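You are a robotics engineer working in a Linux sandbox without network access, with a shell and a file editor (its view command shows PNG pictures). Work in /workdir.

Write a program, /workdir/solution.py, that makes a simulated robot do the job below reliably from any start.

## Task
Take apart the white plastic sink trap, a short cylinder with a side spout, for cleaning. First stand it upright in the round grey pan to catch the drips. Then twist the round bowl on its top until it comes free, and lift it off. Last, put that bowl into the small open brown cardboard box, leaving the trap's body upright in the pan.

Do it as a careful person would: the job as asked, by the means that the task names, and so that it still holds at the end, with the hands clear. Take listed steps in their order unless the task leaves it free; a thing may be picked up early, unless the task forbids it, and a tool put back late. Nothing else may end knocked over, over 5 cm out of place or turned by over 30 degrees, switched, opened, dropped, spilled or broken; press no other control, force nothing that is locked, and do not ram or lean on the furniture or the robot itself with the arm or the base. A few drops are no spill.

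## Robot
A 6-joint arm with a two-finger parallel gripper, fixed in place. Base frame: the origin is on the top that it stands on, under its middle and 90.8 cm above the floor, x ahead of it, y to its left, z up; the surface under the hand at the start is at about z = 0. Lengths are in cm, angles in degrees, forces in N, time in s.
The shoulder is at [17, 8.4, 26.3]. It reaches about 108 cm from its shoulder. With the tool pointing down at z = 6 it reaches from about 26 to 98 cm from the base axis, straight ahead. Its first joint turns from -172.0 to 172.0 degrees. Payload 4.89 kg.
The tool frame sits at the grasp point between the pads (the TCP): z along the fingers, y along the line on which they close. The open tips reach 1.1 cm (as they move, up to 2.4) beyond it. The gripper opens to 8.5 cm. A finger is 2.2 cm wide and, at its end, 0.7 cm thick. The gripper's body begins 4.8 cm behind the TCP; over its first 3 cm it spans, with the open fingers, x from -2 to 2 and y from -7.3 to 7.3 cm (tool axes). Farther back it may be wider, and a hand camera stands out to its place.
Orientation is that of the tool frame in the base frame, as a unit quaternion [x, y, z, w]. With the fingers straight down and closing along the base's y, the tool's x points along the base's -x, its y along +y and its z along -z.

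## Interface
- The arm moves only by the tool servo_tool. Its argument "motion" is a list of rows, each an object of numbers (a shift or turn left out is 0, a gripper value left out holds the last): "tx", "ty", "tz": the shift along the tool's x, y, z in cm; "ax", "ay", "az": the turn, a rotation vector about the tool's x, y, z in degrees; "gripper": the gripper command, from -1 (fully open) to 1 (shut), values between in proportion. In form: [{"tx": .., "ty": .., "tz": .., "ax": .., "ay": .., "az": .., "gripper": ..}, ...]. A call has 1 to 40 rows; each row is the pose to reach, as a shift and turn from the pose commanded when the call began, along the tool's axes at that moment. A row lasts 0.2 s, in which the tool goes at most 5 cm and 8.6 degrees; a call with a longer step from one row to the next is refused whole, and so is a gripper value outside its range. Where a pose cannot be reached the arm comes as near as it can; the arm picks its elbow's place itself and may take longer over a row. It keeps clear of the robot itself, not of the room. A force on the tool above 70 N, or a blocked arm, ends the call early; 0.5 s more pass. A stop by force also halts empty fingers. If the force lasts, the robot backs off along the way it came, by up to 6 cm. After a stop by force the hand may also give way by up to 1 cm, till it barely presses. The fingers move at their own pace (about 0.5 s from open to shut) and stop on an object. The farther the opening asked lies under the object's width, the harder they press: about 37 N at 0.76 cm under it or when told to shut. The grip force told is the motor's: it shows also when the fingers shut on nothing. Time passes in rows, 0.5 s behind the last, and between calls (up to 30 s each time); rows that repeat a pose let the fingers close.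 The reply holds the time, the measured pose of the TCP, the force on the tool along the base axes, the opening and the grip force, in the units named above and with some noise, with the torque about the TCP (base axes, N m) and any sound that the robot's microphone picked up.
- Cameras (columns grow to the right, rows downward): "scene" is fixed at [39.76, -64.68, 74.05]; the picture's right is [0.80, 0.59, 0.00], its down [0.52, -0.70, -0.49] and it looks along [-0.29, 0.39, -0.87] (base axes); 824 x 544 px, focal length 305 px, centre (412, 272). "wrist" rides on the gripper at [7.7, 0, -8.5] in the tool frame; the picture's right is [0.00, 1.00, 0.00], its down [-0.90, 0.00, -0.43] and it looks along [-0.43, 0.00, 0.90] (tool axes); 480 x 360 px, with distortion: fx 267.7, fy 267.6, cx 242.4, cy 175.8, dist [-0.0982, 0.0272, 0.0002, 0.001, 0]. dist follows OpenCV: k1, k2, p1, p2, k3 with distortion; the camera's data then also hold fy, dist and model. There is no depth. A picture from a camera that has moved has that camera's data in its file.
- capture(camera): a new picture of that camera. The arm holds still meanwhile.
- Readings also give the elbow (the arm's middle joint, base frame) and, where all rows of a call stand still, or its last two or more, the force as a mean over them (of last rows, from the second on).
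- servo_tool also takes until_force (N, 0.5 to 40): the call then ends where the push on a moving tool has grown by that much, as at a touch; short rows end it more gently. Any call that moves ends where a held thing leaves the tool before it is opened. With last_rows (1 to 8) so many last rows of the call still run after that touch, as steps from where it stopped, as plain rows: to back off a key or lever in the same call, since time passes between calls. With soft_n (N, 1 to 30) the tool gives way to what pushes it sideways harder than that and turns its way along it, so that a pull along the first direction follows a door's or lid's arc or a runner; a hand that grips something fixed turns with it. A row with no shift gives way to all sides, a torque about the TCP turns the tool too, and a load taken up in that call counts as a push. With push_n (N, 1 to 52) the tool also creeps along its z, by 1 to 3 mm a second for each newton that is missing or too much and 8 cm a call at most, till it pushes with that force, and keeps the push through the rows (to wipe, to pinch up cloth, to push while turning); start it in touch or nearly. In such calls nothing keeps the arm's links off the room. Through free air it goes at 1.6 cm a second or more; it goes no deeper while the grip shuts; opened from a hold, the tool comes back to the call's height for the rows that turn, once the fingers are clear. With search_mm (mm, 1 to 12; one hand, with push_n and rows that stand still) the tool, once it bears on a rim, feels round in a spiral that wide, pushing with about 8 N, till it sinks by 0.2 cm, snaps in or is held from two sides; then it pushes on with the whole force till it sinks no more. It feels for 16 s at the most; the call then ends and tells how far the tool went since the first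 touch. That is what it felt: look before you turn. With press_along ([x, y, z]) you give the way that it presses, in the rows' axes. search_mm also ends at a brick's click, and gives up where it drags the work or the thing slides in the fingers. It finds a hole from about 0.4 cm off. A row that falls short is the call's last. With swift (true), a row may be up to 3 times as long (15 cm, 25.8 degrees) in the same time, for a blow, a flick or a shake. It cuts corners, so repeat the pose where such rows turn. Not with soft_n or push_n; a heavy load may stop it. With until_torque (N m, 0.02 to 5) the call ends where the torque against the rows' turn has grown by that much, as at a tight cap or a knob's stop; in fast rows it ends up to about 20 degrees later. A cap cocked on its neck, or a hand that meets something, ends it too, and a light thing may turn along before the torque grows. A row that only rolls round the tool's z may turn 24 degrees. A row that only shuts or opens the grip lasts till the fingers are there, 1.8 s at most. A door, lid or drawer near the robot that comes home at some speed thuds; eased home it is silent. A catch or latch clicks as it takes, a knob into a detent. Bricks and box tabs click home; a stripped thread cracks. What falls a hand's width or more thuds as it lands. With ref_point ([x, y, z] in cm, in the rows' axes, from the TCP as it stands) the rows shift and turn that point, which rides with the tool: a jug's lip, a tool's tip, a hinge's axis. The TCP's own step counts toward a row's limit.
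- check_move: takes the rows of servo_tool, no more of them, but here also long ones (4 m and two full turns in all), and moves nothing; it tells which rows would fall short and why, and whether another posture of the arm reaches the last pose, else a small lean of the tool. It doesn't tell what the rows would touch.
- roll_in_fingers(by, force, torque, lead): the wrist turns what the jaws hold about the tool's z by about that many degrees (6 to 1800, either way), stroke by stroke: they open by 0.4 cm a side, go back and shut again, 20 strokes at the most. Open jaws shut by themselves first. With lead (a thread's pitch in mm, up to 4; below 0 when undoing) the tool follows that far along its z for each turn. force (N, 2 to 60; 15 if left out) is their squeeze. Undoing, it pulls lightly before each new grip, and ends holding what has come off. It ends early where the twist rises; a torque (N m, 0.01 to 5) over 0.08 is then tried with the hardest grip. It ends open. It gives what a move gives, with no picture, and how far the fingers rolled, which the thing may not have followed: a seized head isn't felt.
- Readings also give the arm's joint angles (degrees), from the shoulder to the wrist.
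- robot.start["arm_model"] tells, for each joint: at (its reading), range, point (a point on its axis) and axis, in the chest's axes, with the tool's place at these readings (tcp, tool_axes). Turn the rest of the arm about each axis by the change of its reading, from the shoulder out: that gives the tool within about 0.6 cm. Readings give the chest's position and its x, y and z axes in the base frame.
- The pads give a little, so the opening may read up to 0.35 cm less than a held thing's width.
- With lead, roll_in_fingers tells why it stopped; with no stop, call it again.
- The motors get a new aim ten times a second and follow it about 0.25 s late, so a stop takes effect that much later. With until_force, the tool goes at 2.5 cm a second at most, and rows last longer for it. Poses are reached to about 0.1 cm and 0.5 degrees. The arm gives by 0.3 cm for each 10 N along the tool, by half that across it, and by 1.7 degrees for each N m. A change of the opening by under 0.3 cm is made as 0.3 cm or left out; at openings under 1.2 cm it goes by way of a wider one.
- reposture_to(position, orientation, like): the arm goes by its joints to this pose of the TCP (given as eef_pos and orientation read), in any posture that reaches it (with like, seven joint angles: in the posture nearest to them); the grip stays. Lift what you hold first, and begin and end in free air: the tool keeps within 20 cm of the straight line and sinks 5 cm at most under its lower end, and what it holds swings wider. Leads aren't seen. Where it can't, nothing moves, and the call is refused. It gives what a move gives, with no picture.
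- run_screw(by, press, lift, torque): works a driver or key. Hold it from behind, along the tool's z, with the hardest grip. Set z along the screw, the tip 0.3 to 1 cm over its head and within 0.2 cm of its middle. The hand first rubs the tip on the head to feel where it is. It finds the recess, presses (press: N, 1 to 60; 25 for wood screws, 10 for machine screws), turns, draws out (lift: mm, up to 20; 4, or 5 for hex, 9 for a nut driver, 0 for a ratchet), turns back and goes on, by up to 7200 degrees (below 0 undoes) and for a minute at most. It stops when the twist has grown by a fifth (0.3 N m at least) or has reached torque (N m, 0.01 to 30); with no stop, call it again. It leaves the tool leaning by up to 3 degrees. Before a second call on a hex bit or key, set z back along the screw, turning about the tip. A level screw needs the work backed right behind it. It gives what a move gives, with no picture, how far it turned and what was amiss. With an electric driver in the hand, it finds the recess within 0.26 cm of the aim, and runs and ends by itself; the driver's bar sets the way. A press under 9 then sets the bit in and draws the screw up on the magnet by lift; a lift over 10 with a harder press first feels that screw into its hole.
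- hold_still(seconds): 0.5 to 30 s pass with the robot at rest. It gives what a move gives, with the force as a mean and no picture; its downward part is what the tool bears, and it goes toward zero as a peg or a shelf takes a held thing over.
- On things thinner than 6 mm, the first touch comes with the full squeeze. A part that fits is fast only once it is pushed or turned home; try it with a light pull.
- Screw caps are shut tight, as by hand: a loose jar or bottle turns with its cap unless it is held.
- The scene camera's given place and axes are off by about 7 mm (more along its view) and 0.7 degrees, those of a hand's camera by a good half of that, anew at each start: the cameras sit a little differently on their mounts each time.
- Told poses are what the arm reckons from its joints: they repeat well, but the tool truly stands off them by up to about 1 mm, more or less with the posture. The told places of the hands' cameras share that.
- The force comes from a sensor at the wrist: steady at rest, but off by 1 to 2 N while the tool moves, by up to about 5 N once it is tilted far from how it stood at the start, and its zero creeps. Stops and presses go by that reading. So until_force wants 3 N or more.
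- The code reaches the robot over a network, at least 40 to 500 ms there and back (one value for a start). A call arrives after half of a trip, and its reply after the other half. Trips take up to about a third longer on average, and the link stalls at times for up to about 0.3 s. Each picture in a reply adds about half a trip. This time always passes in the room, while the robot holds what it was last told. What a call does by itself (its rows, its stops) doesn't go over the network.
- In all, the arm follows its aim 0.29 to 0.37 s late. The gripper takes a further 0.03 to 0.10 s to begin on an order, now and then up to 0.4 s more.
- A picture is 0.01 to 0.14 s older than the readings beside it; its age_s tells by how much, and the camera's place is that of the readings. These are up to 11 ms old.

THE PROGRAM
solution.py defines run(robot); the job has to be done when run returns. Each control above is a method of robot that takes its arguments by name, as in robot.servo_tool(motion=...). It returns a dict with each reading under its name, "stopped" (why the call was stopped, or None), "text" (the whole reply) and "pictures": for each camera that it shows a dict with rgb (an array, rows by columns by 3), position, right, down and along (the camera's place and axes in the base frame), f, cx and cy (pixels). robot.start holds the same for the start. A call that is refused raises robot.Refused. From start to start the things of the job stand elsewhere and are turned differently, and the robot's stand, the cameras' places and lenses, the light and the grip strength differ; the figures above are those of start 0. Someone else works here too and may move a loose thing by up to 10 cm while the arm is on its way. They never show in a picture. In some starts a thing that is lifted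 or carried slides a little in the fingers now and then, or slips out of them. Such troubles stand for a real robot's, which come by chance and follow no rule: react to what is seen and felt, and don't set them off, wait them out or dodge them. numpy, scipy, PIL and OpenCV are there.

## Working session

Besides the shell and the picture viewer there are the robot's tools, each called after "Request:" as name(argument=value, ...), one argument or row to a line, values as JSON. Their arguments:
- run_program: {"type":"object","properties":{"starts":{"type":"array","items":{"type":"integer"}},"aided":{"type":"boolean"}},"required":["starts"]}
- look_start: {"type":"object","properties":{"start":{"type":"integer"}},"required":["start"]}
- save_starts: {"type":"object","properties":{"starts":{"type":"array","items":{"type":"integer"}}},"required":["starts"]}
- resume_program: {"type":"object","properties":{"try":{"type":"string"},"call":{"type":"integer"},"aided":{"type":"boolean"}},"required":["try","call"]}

Start 0 reads:
time: 0.0
eef_pos: [42.45, -25.57, 43.82]
orientation: [0.001, 1.0, 0.0, 0.0]
force: [0.0, 0.0, 0.0]
ft_torque: [0.0, 0.0, 0.0]
grip_width: 8.53
finger_force: 0.1
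joint angles: [-52.6, -9.1, 0.0, 99.4, 90.3, 89.9, -52.5]
elbow: [2.49, 5.79, 68.3]
chest position: [0.01, -0.01, 26.28]
chest axes: [[1.0, 0.0, 0.0], [0.0, 1.0, 0.0], [0.0, 0.0, 1.0]]
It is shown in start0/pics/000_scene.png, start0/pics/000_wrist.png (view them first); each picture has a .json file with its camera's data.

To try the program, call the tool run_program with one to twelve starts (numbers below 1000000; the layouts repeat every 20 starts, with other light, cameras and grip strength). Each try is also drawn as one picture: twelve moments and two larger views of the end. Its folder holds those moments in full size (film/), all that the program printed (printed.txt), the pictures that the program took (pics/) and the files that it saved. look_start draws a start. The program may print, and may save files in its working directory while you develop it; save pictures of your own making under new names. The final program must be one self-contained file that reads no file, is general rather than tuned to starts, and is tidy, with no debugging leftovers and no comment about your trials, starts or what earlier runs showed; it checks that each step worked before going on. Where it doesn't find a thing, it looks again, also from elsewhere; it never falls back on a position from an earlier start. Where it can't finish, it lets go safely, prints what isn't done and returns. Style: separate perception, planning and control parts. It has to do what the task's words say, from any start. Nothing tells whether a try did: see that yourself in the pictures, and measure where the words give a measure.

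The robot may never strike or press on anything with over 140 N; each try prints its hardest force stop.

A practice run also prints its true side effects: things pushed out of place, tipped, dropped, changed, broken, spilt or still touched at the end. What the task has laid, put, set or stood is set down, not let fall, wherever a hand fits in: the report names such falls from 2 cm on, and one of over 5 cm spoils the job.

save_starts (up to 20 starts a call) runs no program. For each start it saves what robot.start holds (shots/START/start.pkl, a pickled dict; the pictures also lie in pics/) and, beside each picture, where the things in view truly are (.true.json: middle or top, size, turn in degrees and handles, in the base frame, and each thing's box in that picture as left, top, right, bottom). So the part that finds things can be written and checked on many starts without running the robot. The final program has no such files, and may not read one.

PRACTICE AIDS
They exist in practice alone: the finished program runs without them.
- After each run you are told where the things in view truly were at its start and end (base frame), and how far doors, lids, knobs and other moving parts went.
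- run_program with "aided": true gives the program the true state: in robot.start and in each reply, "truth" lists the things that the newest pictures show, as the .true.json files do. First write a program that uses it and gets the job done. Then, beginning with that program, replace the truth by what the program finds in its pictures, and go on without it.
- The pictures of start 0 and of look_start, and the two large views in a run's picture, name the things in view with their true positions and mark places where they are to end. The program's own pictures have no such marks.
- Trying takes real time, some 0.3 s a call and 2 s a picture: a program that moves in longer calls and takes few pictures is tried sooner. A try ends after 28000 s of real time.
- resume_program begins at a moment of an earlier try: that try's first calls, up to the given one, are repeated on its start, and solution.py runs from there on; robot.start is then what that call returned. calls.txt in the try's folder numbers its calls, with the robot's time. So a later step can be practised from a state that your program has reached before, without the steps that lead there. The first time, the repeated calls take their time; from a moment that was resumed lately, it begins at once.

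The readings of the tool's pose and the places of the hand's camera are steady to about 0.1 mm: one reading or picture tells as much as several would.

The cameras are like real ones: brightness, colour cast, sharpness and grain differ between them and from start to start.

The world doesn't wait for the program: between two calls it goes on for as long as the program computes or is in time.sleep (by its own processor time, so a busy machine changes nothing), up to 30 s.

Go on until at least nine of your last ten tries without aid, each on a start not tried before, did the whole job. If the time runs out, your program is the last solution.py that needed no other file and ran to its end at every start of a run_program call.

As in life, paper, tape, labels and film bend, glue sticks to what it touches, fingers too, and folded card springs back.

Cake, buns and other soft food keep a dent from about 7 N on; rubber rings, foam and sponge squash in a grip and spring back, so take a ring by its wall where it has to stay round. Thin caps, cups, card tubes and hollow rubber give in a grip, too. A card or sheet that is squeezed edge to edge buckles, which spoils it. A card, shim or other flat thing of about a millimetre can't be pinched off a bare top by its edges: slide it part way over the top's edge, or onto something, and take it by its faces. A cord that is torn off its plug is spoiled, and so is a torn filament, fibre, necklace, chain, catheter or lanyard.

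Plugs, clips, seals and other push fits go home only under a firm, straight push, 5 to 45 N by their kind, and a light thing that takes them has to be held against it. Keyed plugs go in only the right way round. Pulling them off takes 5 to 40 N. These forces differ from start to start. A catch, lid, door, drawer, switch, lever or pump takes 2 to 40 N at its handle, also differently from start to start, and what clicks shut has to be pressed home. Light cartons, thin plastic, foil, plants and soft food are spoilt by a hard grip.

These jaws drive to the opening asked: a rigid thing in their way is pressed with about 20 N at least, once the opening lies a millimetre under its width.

```bash
cd /workdir; ls -laR . | head -50; cat start0/pics/*.json
```

```text
.:
total 16
drwxr-xr-x  4 agent agent 4096 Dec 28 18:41 .
drwxr-xr-x 22 root  root  4096 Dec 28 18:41 ..
drwxr-xr-x  2 agent agent 4096 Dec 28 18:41 pics
drwxr-xr-x  3 agent agent 4096 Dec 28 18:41 start0

./pics:
total 8
drwxr-xr-x 2 agent agent 4096 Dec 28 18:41 .
drwxr-xr-x 4 agent agent 4096 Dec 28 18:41 ..

./start0:
total 12
drwxr-xr-x 3 agent agent 4096 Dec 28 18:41 .
drwxr-xr-x 4 agent agent 4096 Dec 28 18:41 ..
drwxr-xr-x 2 agent agent 4096 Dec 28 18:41 pics

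./start0/pics:
total 912
drwxr-xr-x 2 agent agent   4096 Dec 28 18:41 .
drwxr-xr-x 3 agent agent   4096 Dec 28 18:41 ..
-rw-r--r-- 1 agent agent    194 Jan  1  1970 000_scene.json
-rw-r--r-- 1 agent agent 660410 Jan  1  1970 000_scene.png
-rw-r--r-- 1 agent agent    270 Jan  1  1970 000_wrist.json
-rw-r--r-- 1 agent agent 252045 Jan  1  1970 000_wrist.png
{"position": [39.76, -64.68, 74.05], "right": [0.8041, 0.5945, 0.0], "down": [0.5184, -0.7013, -0.4893], "along": [-0.2909, 0.3935, -0.8721], "f": 305.0, "cx": 412.0, "cy": 272.0, "age_s": 0.02}{"position": [34.72, -25.52, 52.29], "right": [-0.0001, 1.0, 0.0006], "down": [0.902, -0.0002, 0.4316], "along": [0.4316, 0.0006, -0.9021], "f": 267.7, "cx": 242.4, "cy": 175.8, "fy": 267.6, "dist": [-0.0982, 0.0272, 0.0002, 0.001, 0], "model": "radial", "age_s": 0.044}
```

View /workdir/start0/pics/000_scene.png

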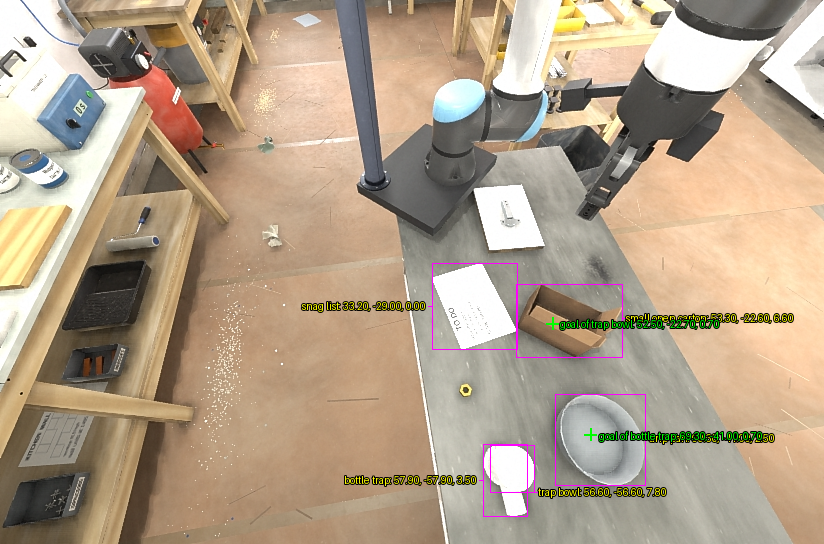

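View /workdir/start0/pics/000_wrist.png

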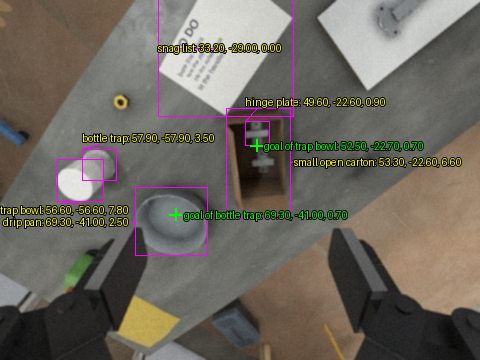

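Request:
save_starts(
  starts=[0,1,2,3,4,5,6,7,8,9,10,11,12,13,14,15,16,17,18,19],
)

```text
shots/0: start.pkl, pics/000_scene.true.json, pics/000_wrist.true.json
shots/1: start.pkl, pics/000_scene.true.json, pics/000_wrist.true.json
shots/2: start.pkl, pics/000_scene.true.json, pics/000_wrist.true.json
shots/3: start.pkl, pics/000_scene.true.json, pics/000_wrist.true.json
shots/4: start.pkl, pics/000_scene.true.json, pics/000_wrist.true.json
shots/5: start.pkl, pics/000_scene.true.json, pics/000_wrist.true.json
shots/6: start.pkl, pics/000_scene.true.json, pics/000_wrist.true.json
shots/7: start.pkl, pics/000_scene.true.json, pics/000_wrist.true.json
shots/8: start.pkl, pics/000_scene.true.json, pics/000_wrist.true.json
shots/9: start.pkl, pics/000_scene.true.json, pics/000_wrist.true.json
shots/10: start.pkl, pics/000_scene.true.json, pics/000_wrist.true.json
shots/11: start.pkl, pics/000_scene.true.json, pics/000_wrist.true.json
shots/12: start.pkl, pics/000_scene.true.json, pics/000_wrist.true.json
shots/13: start.pkl, pics/000_scene.true.json, pics/000_wrist.true.json
shots/14: start.pkl, pics/000_scene.true.json, pics/000_wrist.true.json
shots/15: start.pkl, pics/000_scene.true.json, pics/000_wrist.true.json
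shots/16: start.pkl, pics/000_scene.true.json, pics/000_wrist.true.json
shots/17: start.pkl, pics/000_scene.true.json, pics/000_wrist.true.json
shots/18: start.pkl, pics/000_scene.true.json, pics/000_wrist.true.json
shots/19: start.pkl, pics/000_scene.true.json, pics/000_wrist.true.json
```

```bash
cd /workdir; ls -R shots/0; cat shots/0/pics/000_scene.true.json; echo; cat shots/0/pics/000_wrist.true.json; python3 -c "
import pickle
d=pickle.load(open('shots/0/start.pkl','rb'))
for k,v in d.items():
    if k=='pictures':
        for c,p in v.items(): print(c,{a:(b if a!='rgb' else b.shape) for a,b in p.items()})
    else: print(k,v)
"; nproc; free -g; python3 -V; pip list 2>/dev/null
```

```text
shots/0:
pics
start.pkl

shots/0/pics:
000_scene.json
000_scene.png
000_scene.true.json
000_wrist.json
000_wrist.png
000_wrist.true.json
{"time_s": 0.0, "things": [{"name": "bottle trap", "centre": [57.9, -57.9, 3.5], "size": [11.1, 7.2, 7.0], "yaw": -45.0, "tilt": 0, "foot_top_z": [0.0, 7.0], "box": [483, 444, 527, 516]}, {"name": "drip pan", "centre": [69.3, -41.0, 2.5], "size": [16.0, 15.6, 5.1], "yaw": -45.0, "tilt": 0, "foot_top_z": [0.0, 5.1], "box": [555, 394, 645, 485]}, {"name": "trap bowl", "centre": [56.6, -56.6, 7.8], "size": [7.0, 6.8, 4.5], "yaw": -45.0, "tilt": 0, "foot_top_z": [5.5, 10.0], "box": [490, 445, 534, 492]}, {"name": "small open carton", "centre": [53.3, -22.6, 6.6], "size": [9.5, 16.5, 13.3], "yaw": -84.0, "tilt": 0, "foot_top_z": [0.0, 13.3], "box": [516, 284, 622, 357]}, {"name": "hinge plate", "centre": [49.6, -22.6, 0.9], "size": [4.5, 5.0, 0.9], "yaw": -85.0, "tilt": 0, "foot_top_z": [0.4, 1.3]}, {"name": "snag list", "centre": [33.2, -29.0, 0.0], "corners": [[46.1, -28.9, 0.0], [28.9, -16.8, 0.1], [20.3, -29.1, 0.0], [37.5, -41.2, 0.0]], "top_z":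 0.2, "own_corners": [[46.1, -28.9, 0.0], [28.9, -16.8, 0.1], [20.3, -29.1, 0.0], [37.5, -41.2, 0.0]], "lies_open": 1.0, "box": [432, 263, 517, 349]}]}
{"time_s": 0.0, "things": [{"name": "bottle trap", "centre": [57.9, -57.9, 3.5], "size": [11.1, 7.2, 7.0], "yaw": -45.0, "tilt": 0, "foot_top_z": [0.0, 7.0], "box": [82, 149, 116, 180]}, {"name": "drip pan", "centre": [69.3, -41.0, 2.5], "size": [16.0, 15.6, 5.1], "yaw": -45.0, "tilt": 0, "foot_top_z": [0.0, 5.1], "box": [135, 187, 207, 255]}, {"name": "trap bowl", "centre": [56.6, -56.6, 7.8], "size": [7.0, 6.8, 4.5], "yaw": -45.0, "tilt": 0, "foot_top_z": [5.5, 10.0], "box": [57, 159, 103, 201]}, {"name": "small open carton", "centre": [53.3, -22.6, 6.6], "size": [9.5, 16.5, 13.3], "yaw": -84.0, "tilt": 0, "foot_top_z": [0.0, 13.3], "box": [226, 108, 290, 219]}, {"name": "hinge plate", "centre": [49.6, -22.6, 0.9], "size": [4.5, 5.0, 0.9], "yaw": -85.0, "tilt": 0, "foot_top_z": [0.4, 1.3], "box": [245, 121, 269, 145]}, {"name": "snag list", "centre": [33.2, -29.0, 0.0], "corners": [[46.1, -28.9, 0.0], [28.9, -16.8, 0.1], [20.3, -29.1, 0.0], [37.5, -41.2, 0.0]], "top_z": 0.2, "own_corners": [[46.1, -28.9, 0.0], [28.9, -16.8, 0.1], [20.3, -29.1, 0.0], [37.5, -41.2, 0.0]], "lies_open": 1.0, "box": [158, -18, 293, 116]}]}stopped None
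text time: 0.0
eef_pos: [42.45, -25.57, 43.82]
orientation: [0.001, 1.0, 0.0, 0.0]
force: [0.0, 0.0, 0.0]
ft_torque: [0.0, 0.0, 0.0]
grip_width: 8.53
finger_force: 0.1
joint angles: [-52.6, -9.1, 0.0, 99.4, 90.3, 89.9, -52.5]
elbow: [2.49, 5.79, 68.3]
chest position: [0.01, -0.01, 26.28]
chest axes: [[1.0, 0.0, 0.0], [0.0, 1.0, 0.0], [0.0, 0.0, 1.0]]
time 0.0
eef_pos [42.45, -25.57, 43.82]
orientation [0.001, 1.0, 0.0, 0.0]
force [0.0, 0.0, 0.0]
ft_torque [0.0, 0.0, 0.0]
grip_width 8.53
finger_force 0.1
joint angles [-52.6, -9.1, 0.0, 99.4, 90.3, 89.9, -52.5]
elbow [2.49, 5.79, 68.3]
chest position [0.01, -0.01, 26.28]
chest axes [[1.0, 0.0, 0.0], [0.0, 1.0, 0.0], [0.0, 0.0, 1.0]]
scene {'position': array([ 39.76, -64.68,  74.05]), 'right': array([0.8041, 0.5945, 0.    ]), 'down': array([ 0.5184, -0.7013, -0.4893]), 'along': array([-0.2909,  0.3935, -0.8721]), 'f': 305.0, 'cx': 412.0, 'cy': 272.0, 'age_s': 0.02, 'rgb': (544, 824, 3)}
wrist {'position': array([ 34.72, -25.52,  52.29]), 'right': array([-1.e-04,  1.e+00,  6.e-04]), 'down': array([ 9.020e-01, -2.000e-04,  4.316e-01]), 'along': array([ 4.316e-01,  6.000e-04, -9.021e-01]), 'f': 267.7, 'cx': 242.4, 'cy': 175.8, 'fy': 267.6, 'dist': array([-0.0982,  0.0272,  0.0002,  0.001 ,  0.    ]), 'model': 'radial', 'age_s': 0.044, 'rgb': (360, 480, 3)}
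arm_model {'at': [-52.61, -9.12, 0.0, 99.43, 90.29, 89.95, -52.53], 'range': [[-170.0, 170.0], [-95.0, 112.0], [0.0, 0.0], [2.0, 164.0], [-66.0, 273.0], [-170.0, 170.0], [-175.0, 175.0]], 'point': [[6.0, 0.0, 0.0], [16.96, 8.38, 0.0], [16.96, 8.38, 0.0], [2.46, 5.78, 41.97], [26.27, -25.36, 41.75], [36.36, -17.65, 41.75], [42.44, -25.59, 31.75]], 'axis': [[0.0, 0.0, 1.0], [0.7945, 0.6073, 0.0], [0.0, 0.0, 0.0], [0.7945, 0.6073, 0.0], [-0.7945, -0.6073, 0.0], [-0.6073, 0.7945, 0.0003], [0.0006, 0.0008, -1.0]], 'slides': [False, False, False, False, False, False, False], 'tcp': [42.44, -25.58, 17.55], 'tool_axes': [[-1.0, 0.0013, -0.0006], [0.0013, 1.0, 0.0008], [0.0006, 0.0008, -1.0]]}
2
               total        used        free      shared  buff/cache   available
Mem:               3           0           3           0           0           3
Swap:              0           0           0
Python 3.13.15
```

```bash
cd /workdir; python3 -c "
import json,pickle,numpy as np
for s in range(20):
    d=pickle.load(open(f'shots/{s}/start.pkl','rb'))
    print('==',s,d['eef_pos'],d['orientation'],d['joint angles'], 'scene',d['pictures']['scene']['position'],d['pictures']['scene']['f'],d['pictures']['scene']['rgb'].shape, d['pictures']['wrist']['rgb'].shape, d['pictures']['wrist']['f'])
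    t={}
    for c in ['scene','wrist']:
        for th in json.load(open(f'shots/{s}/pics/000_{c}.true.json'))['things']:
            t.setdefault(th['name'],[th,''])[1]+=c[0]
    for n,(th,c) in t.items():
        print('   ',n,c,th.get('centre'),th.get('size'),th.get('yaw'),th.get('tilt'),th.get('foot_top_z'))
"
python3 -c "
import cv2,numpy as np
for k in range(5):
    ims=[cv2.imread(f'shots/{s}/pics/000_scene.png') for s in range(4*k,4*k+4)]
    ims=[cv2.resize(i,(824,544)) for i in ims]
    cv2.imwrite(f'/tmp/sc{k}.png',np.vstack([np.hstack(ims[:2]),np.hstack(ims[2:])]))
for k in range(2):
    ims=[cv2.resize(cv2.imread(f'shots/{s}/pics/000_wrist.png'),(480,360)) for s in range(10*k,10*k+10)]
    ims+=[ims[0]*0]*2
    cv2.imwrite(f'/tmp/wr{k}.png',np.vstack([np.hstack(ims[i*4:i*4+4]) for i in range(3)]))
"
```

```text
== 0 [42.45, -25.57, 43.82] [0.001, 1.0, 0.0, 0.0] [-52.6, -9.1, 0.0, 99.4, 90.3, 89.9, -52.5] scene [ 39.76 -64.68  74.05] 305.0 (544, 824, 3) (360, 480, 3) 267.7
    bottle trap sw [57.9, -57.9, 3.5] [11.1, 7.2, 7.0] -45.0 0 [0.0, 7.0]
    drip pan sw [69.3, -41.0, 2.5] [16.0, 15.6, 5.1] -45.0 0 [0.0, 5.1]
    trap bowl sw [56.6, -56.6, 7.8] [7.0, 6.8, 4.5] -45.0 0 [5.5, 10.0]
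    small open carton sw [53.3, -22.6, 6.6] [9.5, 16.5, 13.3] -84.0 0 [0.0, 13.3]
    hinge plate sw [49.6, -22.6, 0.9] [4.5, 5.0, 0.9] -85.0 0 [0.4, 1.3]
    snag list sw [33.2, -29.0, 0.0] None None None None
== 1 [59.29, -15.0, 43.95] [-0.001, 1.0, 0.0, 0.001] [-29.8, 6.1, 0.0, 84.5, 90.7, 90.0, -29.8] scene [ 40.51 -64.61  58.25] 310.0 (544, 824, 3) (360, 480, 3) 267.7
    bottle trap sw [58.0, -57.9, 3.5] [11.1, 7.2, 7.0] -45.0 0 [0.0, 7.0]
    drip pan sw [69.3, -41.0, 2.5] [16.0, 15.6, 5.1] -45.0 0 [0.0, 5.1]
    trap bowl sw [56.6, -56.5, 7.8] [7.0, 6.8, 4.5] -45.0 0 [5.5, 10.0]
    small open carton sw [63.1, -26.5, 6.6] [9.5, 16.5, 13.3] 139.0 0 [0.0, 13.3]
    hinge plate sw [65.8, -24.0, 0.9] [4.5, 5.0, 0.9] 138.0 0 [0.4, 1.3]
== 2 [38.86, -34.34, 41.83] [0.001, 1.0, 0.001, 0.002] [-62.8, -4.8, 0.0, 98.6, 93.9, 89.8, -62.7] scene [ 39.81 -64.74  74.  ] 330.3 (544, 824, 3) (360, 480, 3) 267.7
    bottle trap sw [58.0, -57.9, 3.5] [11.1, 7.2, 7.0] -45.0 0 [0.0, 7.0]
    drip pan sw [69.3, -41.0, 2.5] [16.0, 15.6, 5.1] -45.0 0 [0.0, 5.1]
    trap bowl sw [56.6, -56.5, 7.8] [7.0, 6.8, 4.5] -45.0 0 [5.5, 10.0]
    small open carton sw [44.3, -14.2, 6.6] [9.5, 16.5, 13.3] 78.0 0 [0.0, 13.3]
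    snag list sw [33.2, -29.0, 0.0] None None None None
    brass nut sw [43.2, -48.8, 0.7] [2.7, 2.7, 1.4] -45.0 0 [0.0, 1.4]
== 3 [43.52, -35.1, 36.55] [0.0, 1.0, 0.0, 0.0] [-58.2, 1.7, 0.0, 100.1, 101.8, 90.0, -58.2] scene [ 22.42 -49.66  58.15] 364.7 (544, 824, 3) (360, 480, 3) 267.7
    bottle trap sw [57.9, -57.9, 3.5] [11.1, 7.2, 7.0] -45.0 0 [0.0, 7.0]
    drip pan sw [69.3, -41.0, 2.5] [16.0, 15.6, 5.1] -45.0 0 [0.0, 5.1]
    trap bowl sw [56.6, -56.6, 7.8] [7.0, 6.8, 4.5] -45.0 0 [5.5, 10.0]
    small open carton sw [47.9, -10.8, 6.6] [9.5, 16.5, 13.3] 136.0 0 [0.0, 13.3]
    brass nut sw [43.1, -48.8, 0.7] [2.7, 2.7, 1.4] -45.0 0 [0.0, 1.4]
    snag list sw [33.2, -29.0, 0.0] None None None None
    hinge plate sw [47.0, -13.5, 0.9] [4.5, 5.0, 0.9] 137.0 0 [0.4, 1.3]
== 4 [62.73, 6.98, 35.58] [0.0, 1.0, -0.001, 0.0] [-6.6, 9.8, 0.0, 92.5, 102.4, 90.1, -6.5] scene [ 40.55 -64.74  58.22] 311.8 (544, 824, 3) (360, 480, 3) 267.7
    bottle trap sw [58.0, -57.9, 3.5] [11.1, 7.2, 7.0] -45.0 0 [0.0, 7.0]
    drip pan sw [69.3, -41.0, 2.5] [16.0, 15.6, 5.1] -45.0 0 [0.0, 5.1]
    trap bowl sw [56.6, -56.5, 7.8] [7.0, 6.8, 4.5] -45.0 0 [5.5, 10.0]
    small open carton sw [52.9, -12.6, 6.6] [9.5, 16.5, 13.3] -168.0 0 [0.0, 13.3]
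    hinge plate ssww [52.5, -8.9, 0.9] [4.5, 5.0, 0.9] -169.0 0 [0.4, 1.3]
== 5 [33.52, -32.22, 34.95] [0.0, 1.0, -0.001, -0.001] [-67.9, -10.8, 0.0, 113.9, 103.2, 90.1, -67.8] scene [ 40.3  -64.59  58.12] 360.5 (544, 824, 3) (360, 480, 3) 267.7
    bottle trap sw [58.0, -57.9, 3.5] [11.1, 7.2, 7.0] -45.0 0 [0.0, 7.0]
    drip pan sw [69.3, -41.0, 2.5] [16.0, 15.6, 5.1] -45.0 0 [0.0, 5.1]
    trap bowl sw [56.6, -56.5, 7.8] [7.0, 6.8, 4.5] -45.0 0 [5.5, 10.0]
    small open carton sw [57.1, -0.8, 6.6] [9.5, 16.5, 13.3] 146.0 0 [0.0, 13.3]
    snag list sw [33.2, -29.0, 0.0] None None None None
    brass nut sw [43.2, -48.8, 0.7] [2.7, 2.7, 1.4] -45.0 0 [0.0, 1.4]
== 6 [44.1, -11.32, 39.95] [-0.002, 1.0, 0.0, 0.001] [-36.3, -16.0, 0.0, 110.5, 94.6, 90.0, -36.5] scene [ 39.79 -49.81  73.99] 291.5 (544, 824, 3) (360, 480, 3) 267.7
    bottle trap sw [58.0, -57.9, 3.5] [11.1, 7.2, 7.0] -45.0 0 [0.0, 7.0]
    drip pan sw [69.3, -41.0, 2.5] [16.0, 15.6, 5.1] -45.0 0 [0.0, 5.1]
    trap bowl sw [56.6, -56.5, 7.8] [7.0, 6.8, 4.5] -45.0 0 [5.5, 10.0]
    small open carton sw [55.0, -16.5, 6.6] [9.5, 16.5, 13.3] 139.0 0 [0.0, 13.3]
    hinge plate ssww [54.2, -19.2, 0.9] [4.5, 5.0, 0.9] 139.0 0 [0.4, 1.3]
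    hinged side panel sw [26.9, 1.4, 1.9] [24.0, 16.0, 3.8] 132.0 0 [0.0, 3.8]
    snag list sw [33.2, -29.0, 0.0] None None None None
== 7 [44.35, -12.04, 45.12] [0.0, 1.0, 0.0, 0.0] [-36.9, -15.4, 0.0, 102.4, 87.1, 90.0, -36.9] scene [22.48 49.51 58.32] 363.7 (544, 824, 3) (360, 480, 3) 267.7
    bottle trap sw [82.0, 0.0, 3.5] [11.1, 7.2, 7.0] 0.0 0 [0.0, 7.0]
    drip pan sw [78.0, 20.0, 2.5] [16.0, 15.6, 5.1] 0.0 0 [0.0, 5.1]
    trap bowl sw [80.0, 0.0, 7.8] [7.0, 6.8, 4.5] 0.0 0 [5.5, 10.0]
    small open carton sw [70.8, 45.5, 6.6] [9.5, 16.5, 13.3] 80.0 0 [0.0, 13.3]
== 8 [33.47, -47.5, 35.47] [0.0, 1.0, 0.0, 0.0] [-74.1, 6.7, 0.0, 96.3, 103.0, 90.0, -74.1] scene [ 40.31 -64.75  74.05] 417.2 (544, 824, 3) (360, 480, 3) 267.7
    bottle trap sw [58.0, -57.9, 3.5] [11.1, 7.2, 7.0] -45.0 0 [0.0, 7.0]
    drip pan sw [69.3, -41.0, 2.5] [16.0, 15.6, 5.1] -45.0 0 [0.0, 5.1]
    trap bowl sw [56.6, -56.5, 7.8] [7.0, 6.8, 4.5] -45.0 0 [5.5, 10.0]
    small open carton sw [62.4, -2.5, 6.6] [9.5, 16.5, 13.3] -141.0 0 [0.0, 13.3]
    brass nut sw [43.2, -48.8, 0.7] [2.7, 2.7, 1.4] -45.0 0 [0.0, 1.4]
    snag list sw [33.2, -29.0, 0.0] None None None None
== 9 [10.91, -60.59, 38.08] [0.0, 1.0, 0.0, 0.0] [-98.1, 14.2, 0.0, 83.4, 97.7, 90.0, -98.1] scene [ 39.74 -64.71  74.04] 305.1 (544, 824, 3) (360, 480, 3) 267.7
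    bottle trap sw [58.0, -57.9, 3.5] [11.1, 7.2, 7.0] -45.0 0 [0.0, 7.0]
    drip pan sw [69.3, -41.0, 2.5] [16.0, 15.6, 5.1] -45.0 0 [0.0, 5.1]
    trap bowl sw [56.6, -56.5, 7.8] [7.0, 6.8, 4.5] -45.0 0 [5.5, 10.0]
    small open carton sw [54.9, 3.9, 6.6] [9.5, 16.5, 13.3] 174.0 0 [0.0, 13.3]
== 10 [42.93, -28.22, 36.34] [-0.001, 1.0, 0.0, 0.0] [-54.1, -5.2, 0.0, 107.0, 101.8, 90.0, -54.2] scene [ 39.89 -64.5   58.12] 276.1 (544, 824, 3) (360, 480, 3) 267.7
    bottle trap sw [57.9, -57.9, 3.5] [11.1, 7.2, 7.0] -45.0 0 [0.0, 7.0]
    drip pan sw [69.3, -41.0, 2.5] [16.0, 15.6, 5.1] -45.0 0 [0.0, 5.1]
    trap bowl sw [56.6, -56.6, 7.8] [7.0, 6.8, 4.5] -45.0 0 [5.5, 10.0]
    small open carton sw [62.9, -5.5, 6.6] [9.5, 16.5, 13.3] -5.0 0 [0.0, 13.3]
    snag list sw [33.2, -29.0, 0.0] None None None None
    brass nut sw [43.1, -48.8, 0.7] [2.7, 2.7, 1.4] -45.0 0 [0.0, 1.4]
    hinge plate sw [62.1, -9.1, 0.9] [4.5, 5.0, 0.9] -7.0 0 [0.4, 1.3]
== 11 [12.46, -62.02, 34.44] [0.0, 1.0, 0.0, 0.0] [-96.5, 17.2, 0.0, 85.0, 102.2, 90.0, -96.5] scene [ 39.86 -64.91  73.96] 334.3 (544, 824, 3) (360, 480, 3) 267.7
    bottle trap sw [58.0, -57.9, 3.5] [11.1, 7.2, 7.0] -45.0 0 [0.0, 7.0]
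    drip pan sw [69.3, -41.0, 2.5] [16.0, 15.6, 5.1] -45.0 0 [0.0, 5.1]
    trap bowl sw [56.6, -56.5, 7.8] [7.0, 6.8, 4.5] -45.0 0 [5.5, 10.0]
    small open carton sw [67.2, -15.8, 6.6] [9.5, 16.5, 13.3] -3.0 0 [0.0, 13.3]
== 12 [62.57, -2.54, 45.0] [0.0, 1.0, 0.0, 0.0] [-16.2, 7.9, 0.0, 81.0, 88.9, 90.0, -16.2] scene [ 40.13 -49.6   74.05] 278.5 (544, 824, 3) (360, 480, 3) 267.7
    bottle trap sw [57.9, -57.9, 3.5] [11.1, 7.2, 7.0] -45.0 0 [0.0, 7.0]
    drip pan sw [69.3, -41.0, 2.5] [16.0, 15.6, 5.1] -45.0 0 [0.0, 5.1]
    trap bowl sw [56.6, -56.6, 7.8] [7.0, 6.8, 4.5] -45.0 0 [5.5, 10.0]
    small open carton sw [47.9, -15.4, 6.6] [9.5, 16.5, 13.3] 139.0 0 [0.0, 13.3]
== 13 [54.17, -10.41, 34.45] [0.0, 1.0, 0.001, 0.001] [-28.1, -0.7, 0.0, 105.7, 105.1, 89.8, -28.1] scene [ 22.44 -49.78  74.11] 400.5 (544, 824, 3) (360, 480, 3) 267.7
    bottle trap sw [58.0, -57.9, 3.5] [11.1, 7.2, 7.0] -45.0 0 [0.0, 7.0]
    drip pan sw [69.3, -41.0, 2.5] [16.0, 15.6, 5.1] -45.0 0 [0.0, 5.1]
    trap bowl sw [56.6, -56.5, 7.8] [7.0, 6.8, 4.5] -45.0 0 [5.5, 10.0]
    small open carton sw [64.4, -18.1, 6.6] [9.5, 16.5, 13.3] -30.0 0 [0.0, 13.3]
    hinge plate ssww [64.7, -15.3, 0.9] [4.5, 5.0, 0.9] -29.0 0 [0.4, 1.3]
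    hinge adjusting screw sw [25.5, 2.9, 3.5] None None None None
    snag list sw [33.2, -29.0, 0.0] None None None None
    hinged side panel sw [26.9, 1.4, 1.9] [24.0, 16.0, 3.8] 132.0 0 [0.0, 3.8]
== 14 [46.56, -27.03, 37.85] [0.0, 1.0, 0.001, 0.0] [-49.7, -2.4, 0.0, 102.2, 99.8, 89.9, -49.7] scene [ 40.25 -64.51  58.16] 331.2 (544, 824, 3) (360, 480, 3) 267.7
    bottle trap sw [57.9, -57.9, 3.5] [11.1, 7.2, 7.0] -45.0 0 [0.0, 7.0]
    drip pan sw [69.3, -41.0, 2.5] [16.0, 15.6, 5.1] -45.0 0 [0.0, 5.1]
    trap bowl sw [56.6, -56.6, 7.8] [7.0, 6.8, 4.5] -45.0 0 [5.5, 10.0]
    small open carton sw [63.2, -9.4, 6.6] [9.5, 16.5, 13.3] 19.0 0 [0.0, 13.3]
    snag list sw [33.2, -29.0, 0.0] None None None None
    brass nut sw [43.1, -48.8, 0.7] [2.7, 2.7, 1.4] -45.0 0 [0.0, 1.4]
    hinge plate ssww [64.0, -13.0, 0.9] [4.5, 5.0, 0.9] 18.0 0 [0.4, 1.3]
== 15 [20.08, -51.93, 41.77] [-0.001, 1.0, 0.0, 0.0] [-89.3, 4.1, 0.0, 89.9, 93.9, 90.0, -89.4] scene [ 39.84 -64.72  74.01] 397.8 (544, 824, 3) (360, 480, 3) 267.7
    bottle trap sw [57.9, -57.9, 3.5] [11.1, 7.2, 7.0] -45.0 0 [0.0, 7.0]
    drip pan sw [69.3, -41.0, 2.5] [16.0, 15.6, 5.1] -45.0 0 [0.0, 5.1]
    trap bowl sw [56.6, -56.6, 7.8] [7.0, 6.8, 4.5] -45.0 0 [5.5, 10.0]
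    small open carton sw [61.4, 0.1, 6.6] [9.5, 16.5, 13.3] -51.0 0 [0.0, 13.3]
== 16 [59.65, -7.22, 40.49] [0.0, 1.0, -0.001, 0.001] [-22.0, 4.6, 0.0, 91.3, 96.0, 90.0, -22.0] scene [ 40.41 -64.69  74.12] 423.7 (544, 824, 3) (360, 480, 3) 267.7
    bottle trap sw [58.0, -57.9, 3.5] [11.1, 7.2, 7.0] -45.0 0 [0.0, 7.0]
    drip pan sw [69.3, -41.0, 2.5] [16.0, 15.6, 5.1] -45.0 0 [0.0, 5.1]
    trap bowl sw [56.6, -56.5, 7.8] [7.0, 6.8, 4.5] -45.0 0 [5.5, 10.0]
    small open carton sw [47.1, -10.2, 6.6] [9.5, 16.5, 13.3] 54.0 0 [0.0, 13.3]
    hinge plate ssww [49.9, -12.7, 0.9] [4.5, 5.0, 0.9] 52.0 0 [0.4, 1.3]
== 17 [49.9, -27.43, 35.48] [0.0, 1.0, 0.0, -0.001] [-47.0, 2.6, 0.0, 100.8, 103.3, 90.0, -47.0] scene [ 40.42 -64.63  74.16] 314.7 (544, 824, 3) (360, 480, 3) 267.7
    bottle trap sw [57.9, -57.9, 3.5] [11.1, 7.2, 7.0] -45.0 0 [0.0, 7.0]
    drip pan sw [69.3, -41.0, 2.5] [16.0, 15.6, 5.1] -45.0 0 [0.0, 5.1]
    trap bowl sw [56.6, -56.6, 7.8] [7.0, 6.8, 4.5] -45.0 0 [5.5, 10.0]
    small open carton sw [50.3, -20.4, 6.6] [9.5, 16.5, 13.3] 138.0 0 [0.0, 13.3]
    hinge plate ssww [49.4, -23.1, 0.9] [4.5, 5.0, 0.9] 138.0 0 [0.4, 1.3]
    snag list sw [33.2, -29.0, 0.0] None None None None
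    brass nut sw [43.1, -48.8, 0.7] [2.7, 2.7, 1.4] -45.0 0 [0.0, 1.4]
== 18 [60.15, -13.4, 35.41] [0.0, 1.0, 0.0, 0.0] [-27.8, 8.1, 0.0, 94.9, 102.9, 90.0, -27.8] scene [ 39.98 -49.78  73.97] 332.3 (544, 824, 3) (360, 480, 3) 267.7
    bottle trap sw [58.0, -57.9, 3.5] [11.1, 7.2, 7.0] -45.0 0 [0.0, 7.0]
    drip pan sw [69.3, -41.0, 2.5] [16.0, 15.6, 5.1] -45.0 0 [0.0, 5.1]
    trap bowl sw [56.6, -56.5, 7.8] [7.0, 6.8, 4.5] -45.0 0 [5.5, 10.0]
    small open carton sw [56.1, -18.3, 6.6] [9.5, 16.5, 13.3] -67.0 0 [0.0, 13.3]
    hinge plate ssww [58.0, -16.2, 0.9] [4.5, 5.0, 0.9] -67.0 0 [0.4, 1.3]
== 19 [52.28, 5.26, 36.3] [0.0, 1.0, 0.0, 0.0] [-10.2, -5.1, 0.0, 107.1, 102.0, 90.0, -10.2] scene [ 5.45 64.53 74.27] 318.1 (544, 824, 3) (360, 480, 3) 267.7
    bottle trap sw [82.0, 0.0, 3.5] [11.1, 7.2, 7.0] 0.0 0 [0.0, 7.0]
    drip pan sw [78.0, 20.0, 2.5] [16.0, 15.6, 5.1] 0.0 0 [0.0, 5.1]
    trap bowl sw [80.0, 0.0, 7.8] [7.0, 6.8, 4.5] 0.0 0 [5.5, 10.0]
    small open carton sw [64.0, 37.8, 6.6] [9.5, 16.5, 13.3] 71.0 0 [0.0, 13.3]
    snag list sw [44.0, 3.0, 0.0] None None None None
    brass nut sw [65.0, -4.0, 0.7] [2.7, 2.7, 1.4] 0.0 0 [0.0, 1.4]
```

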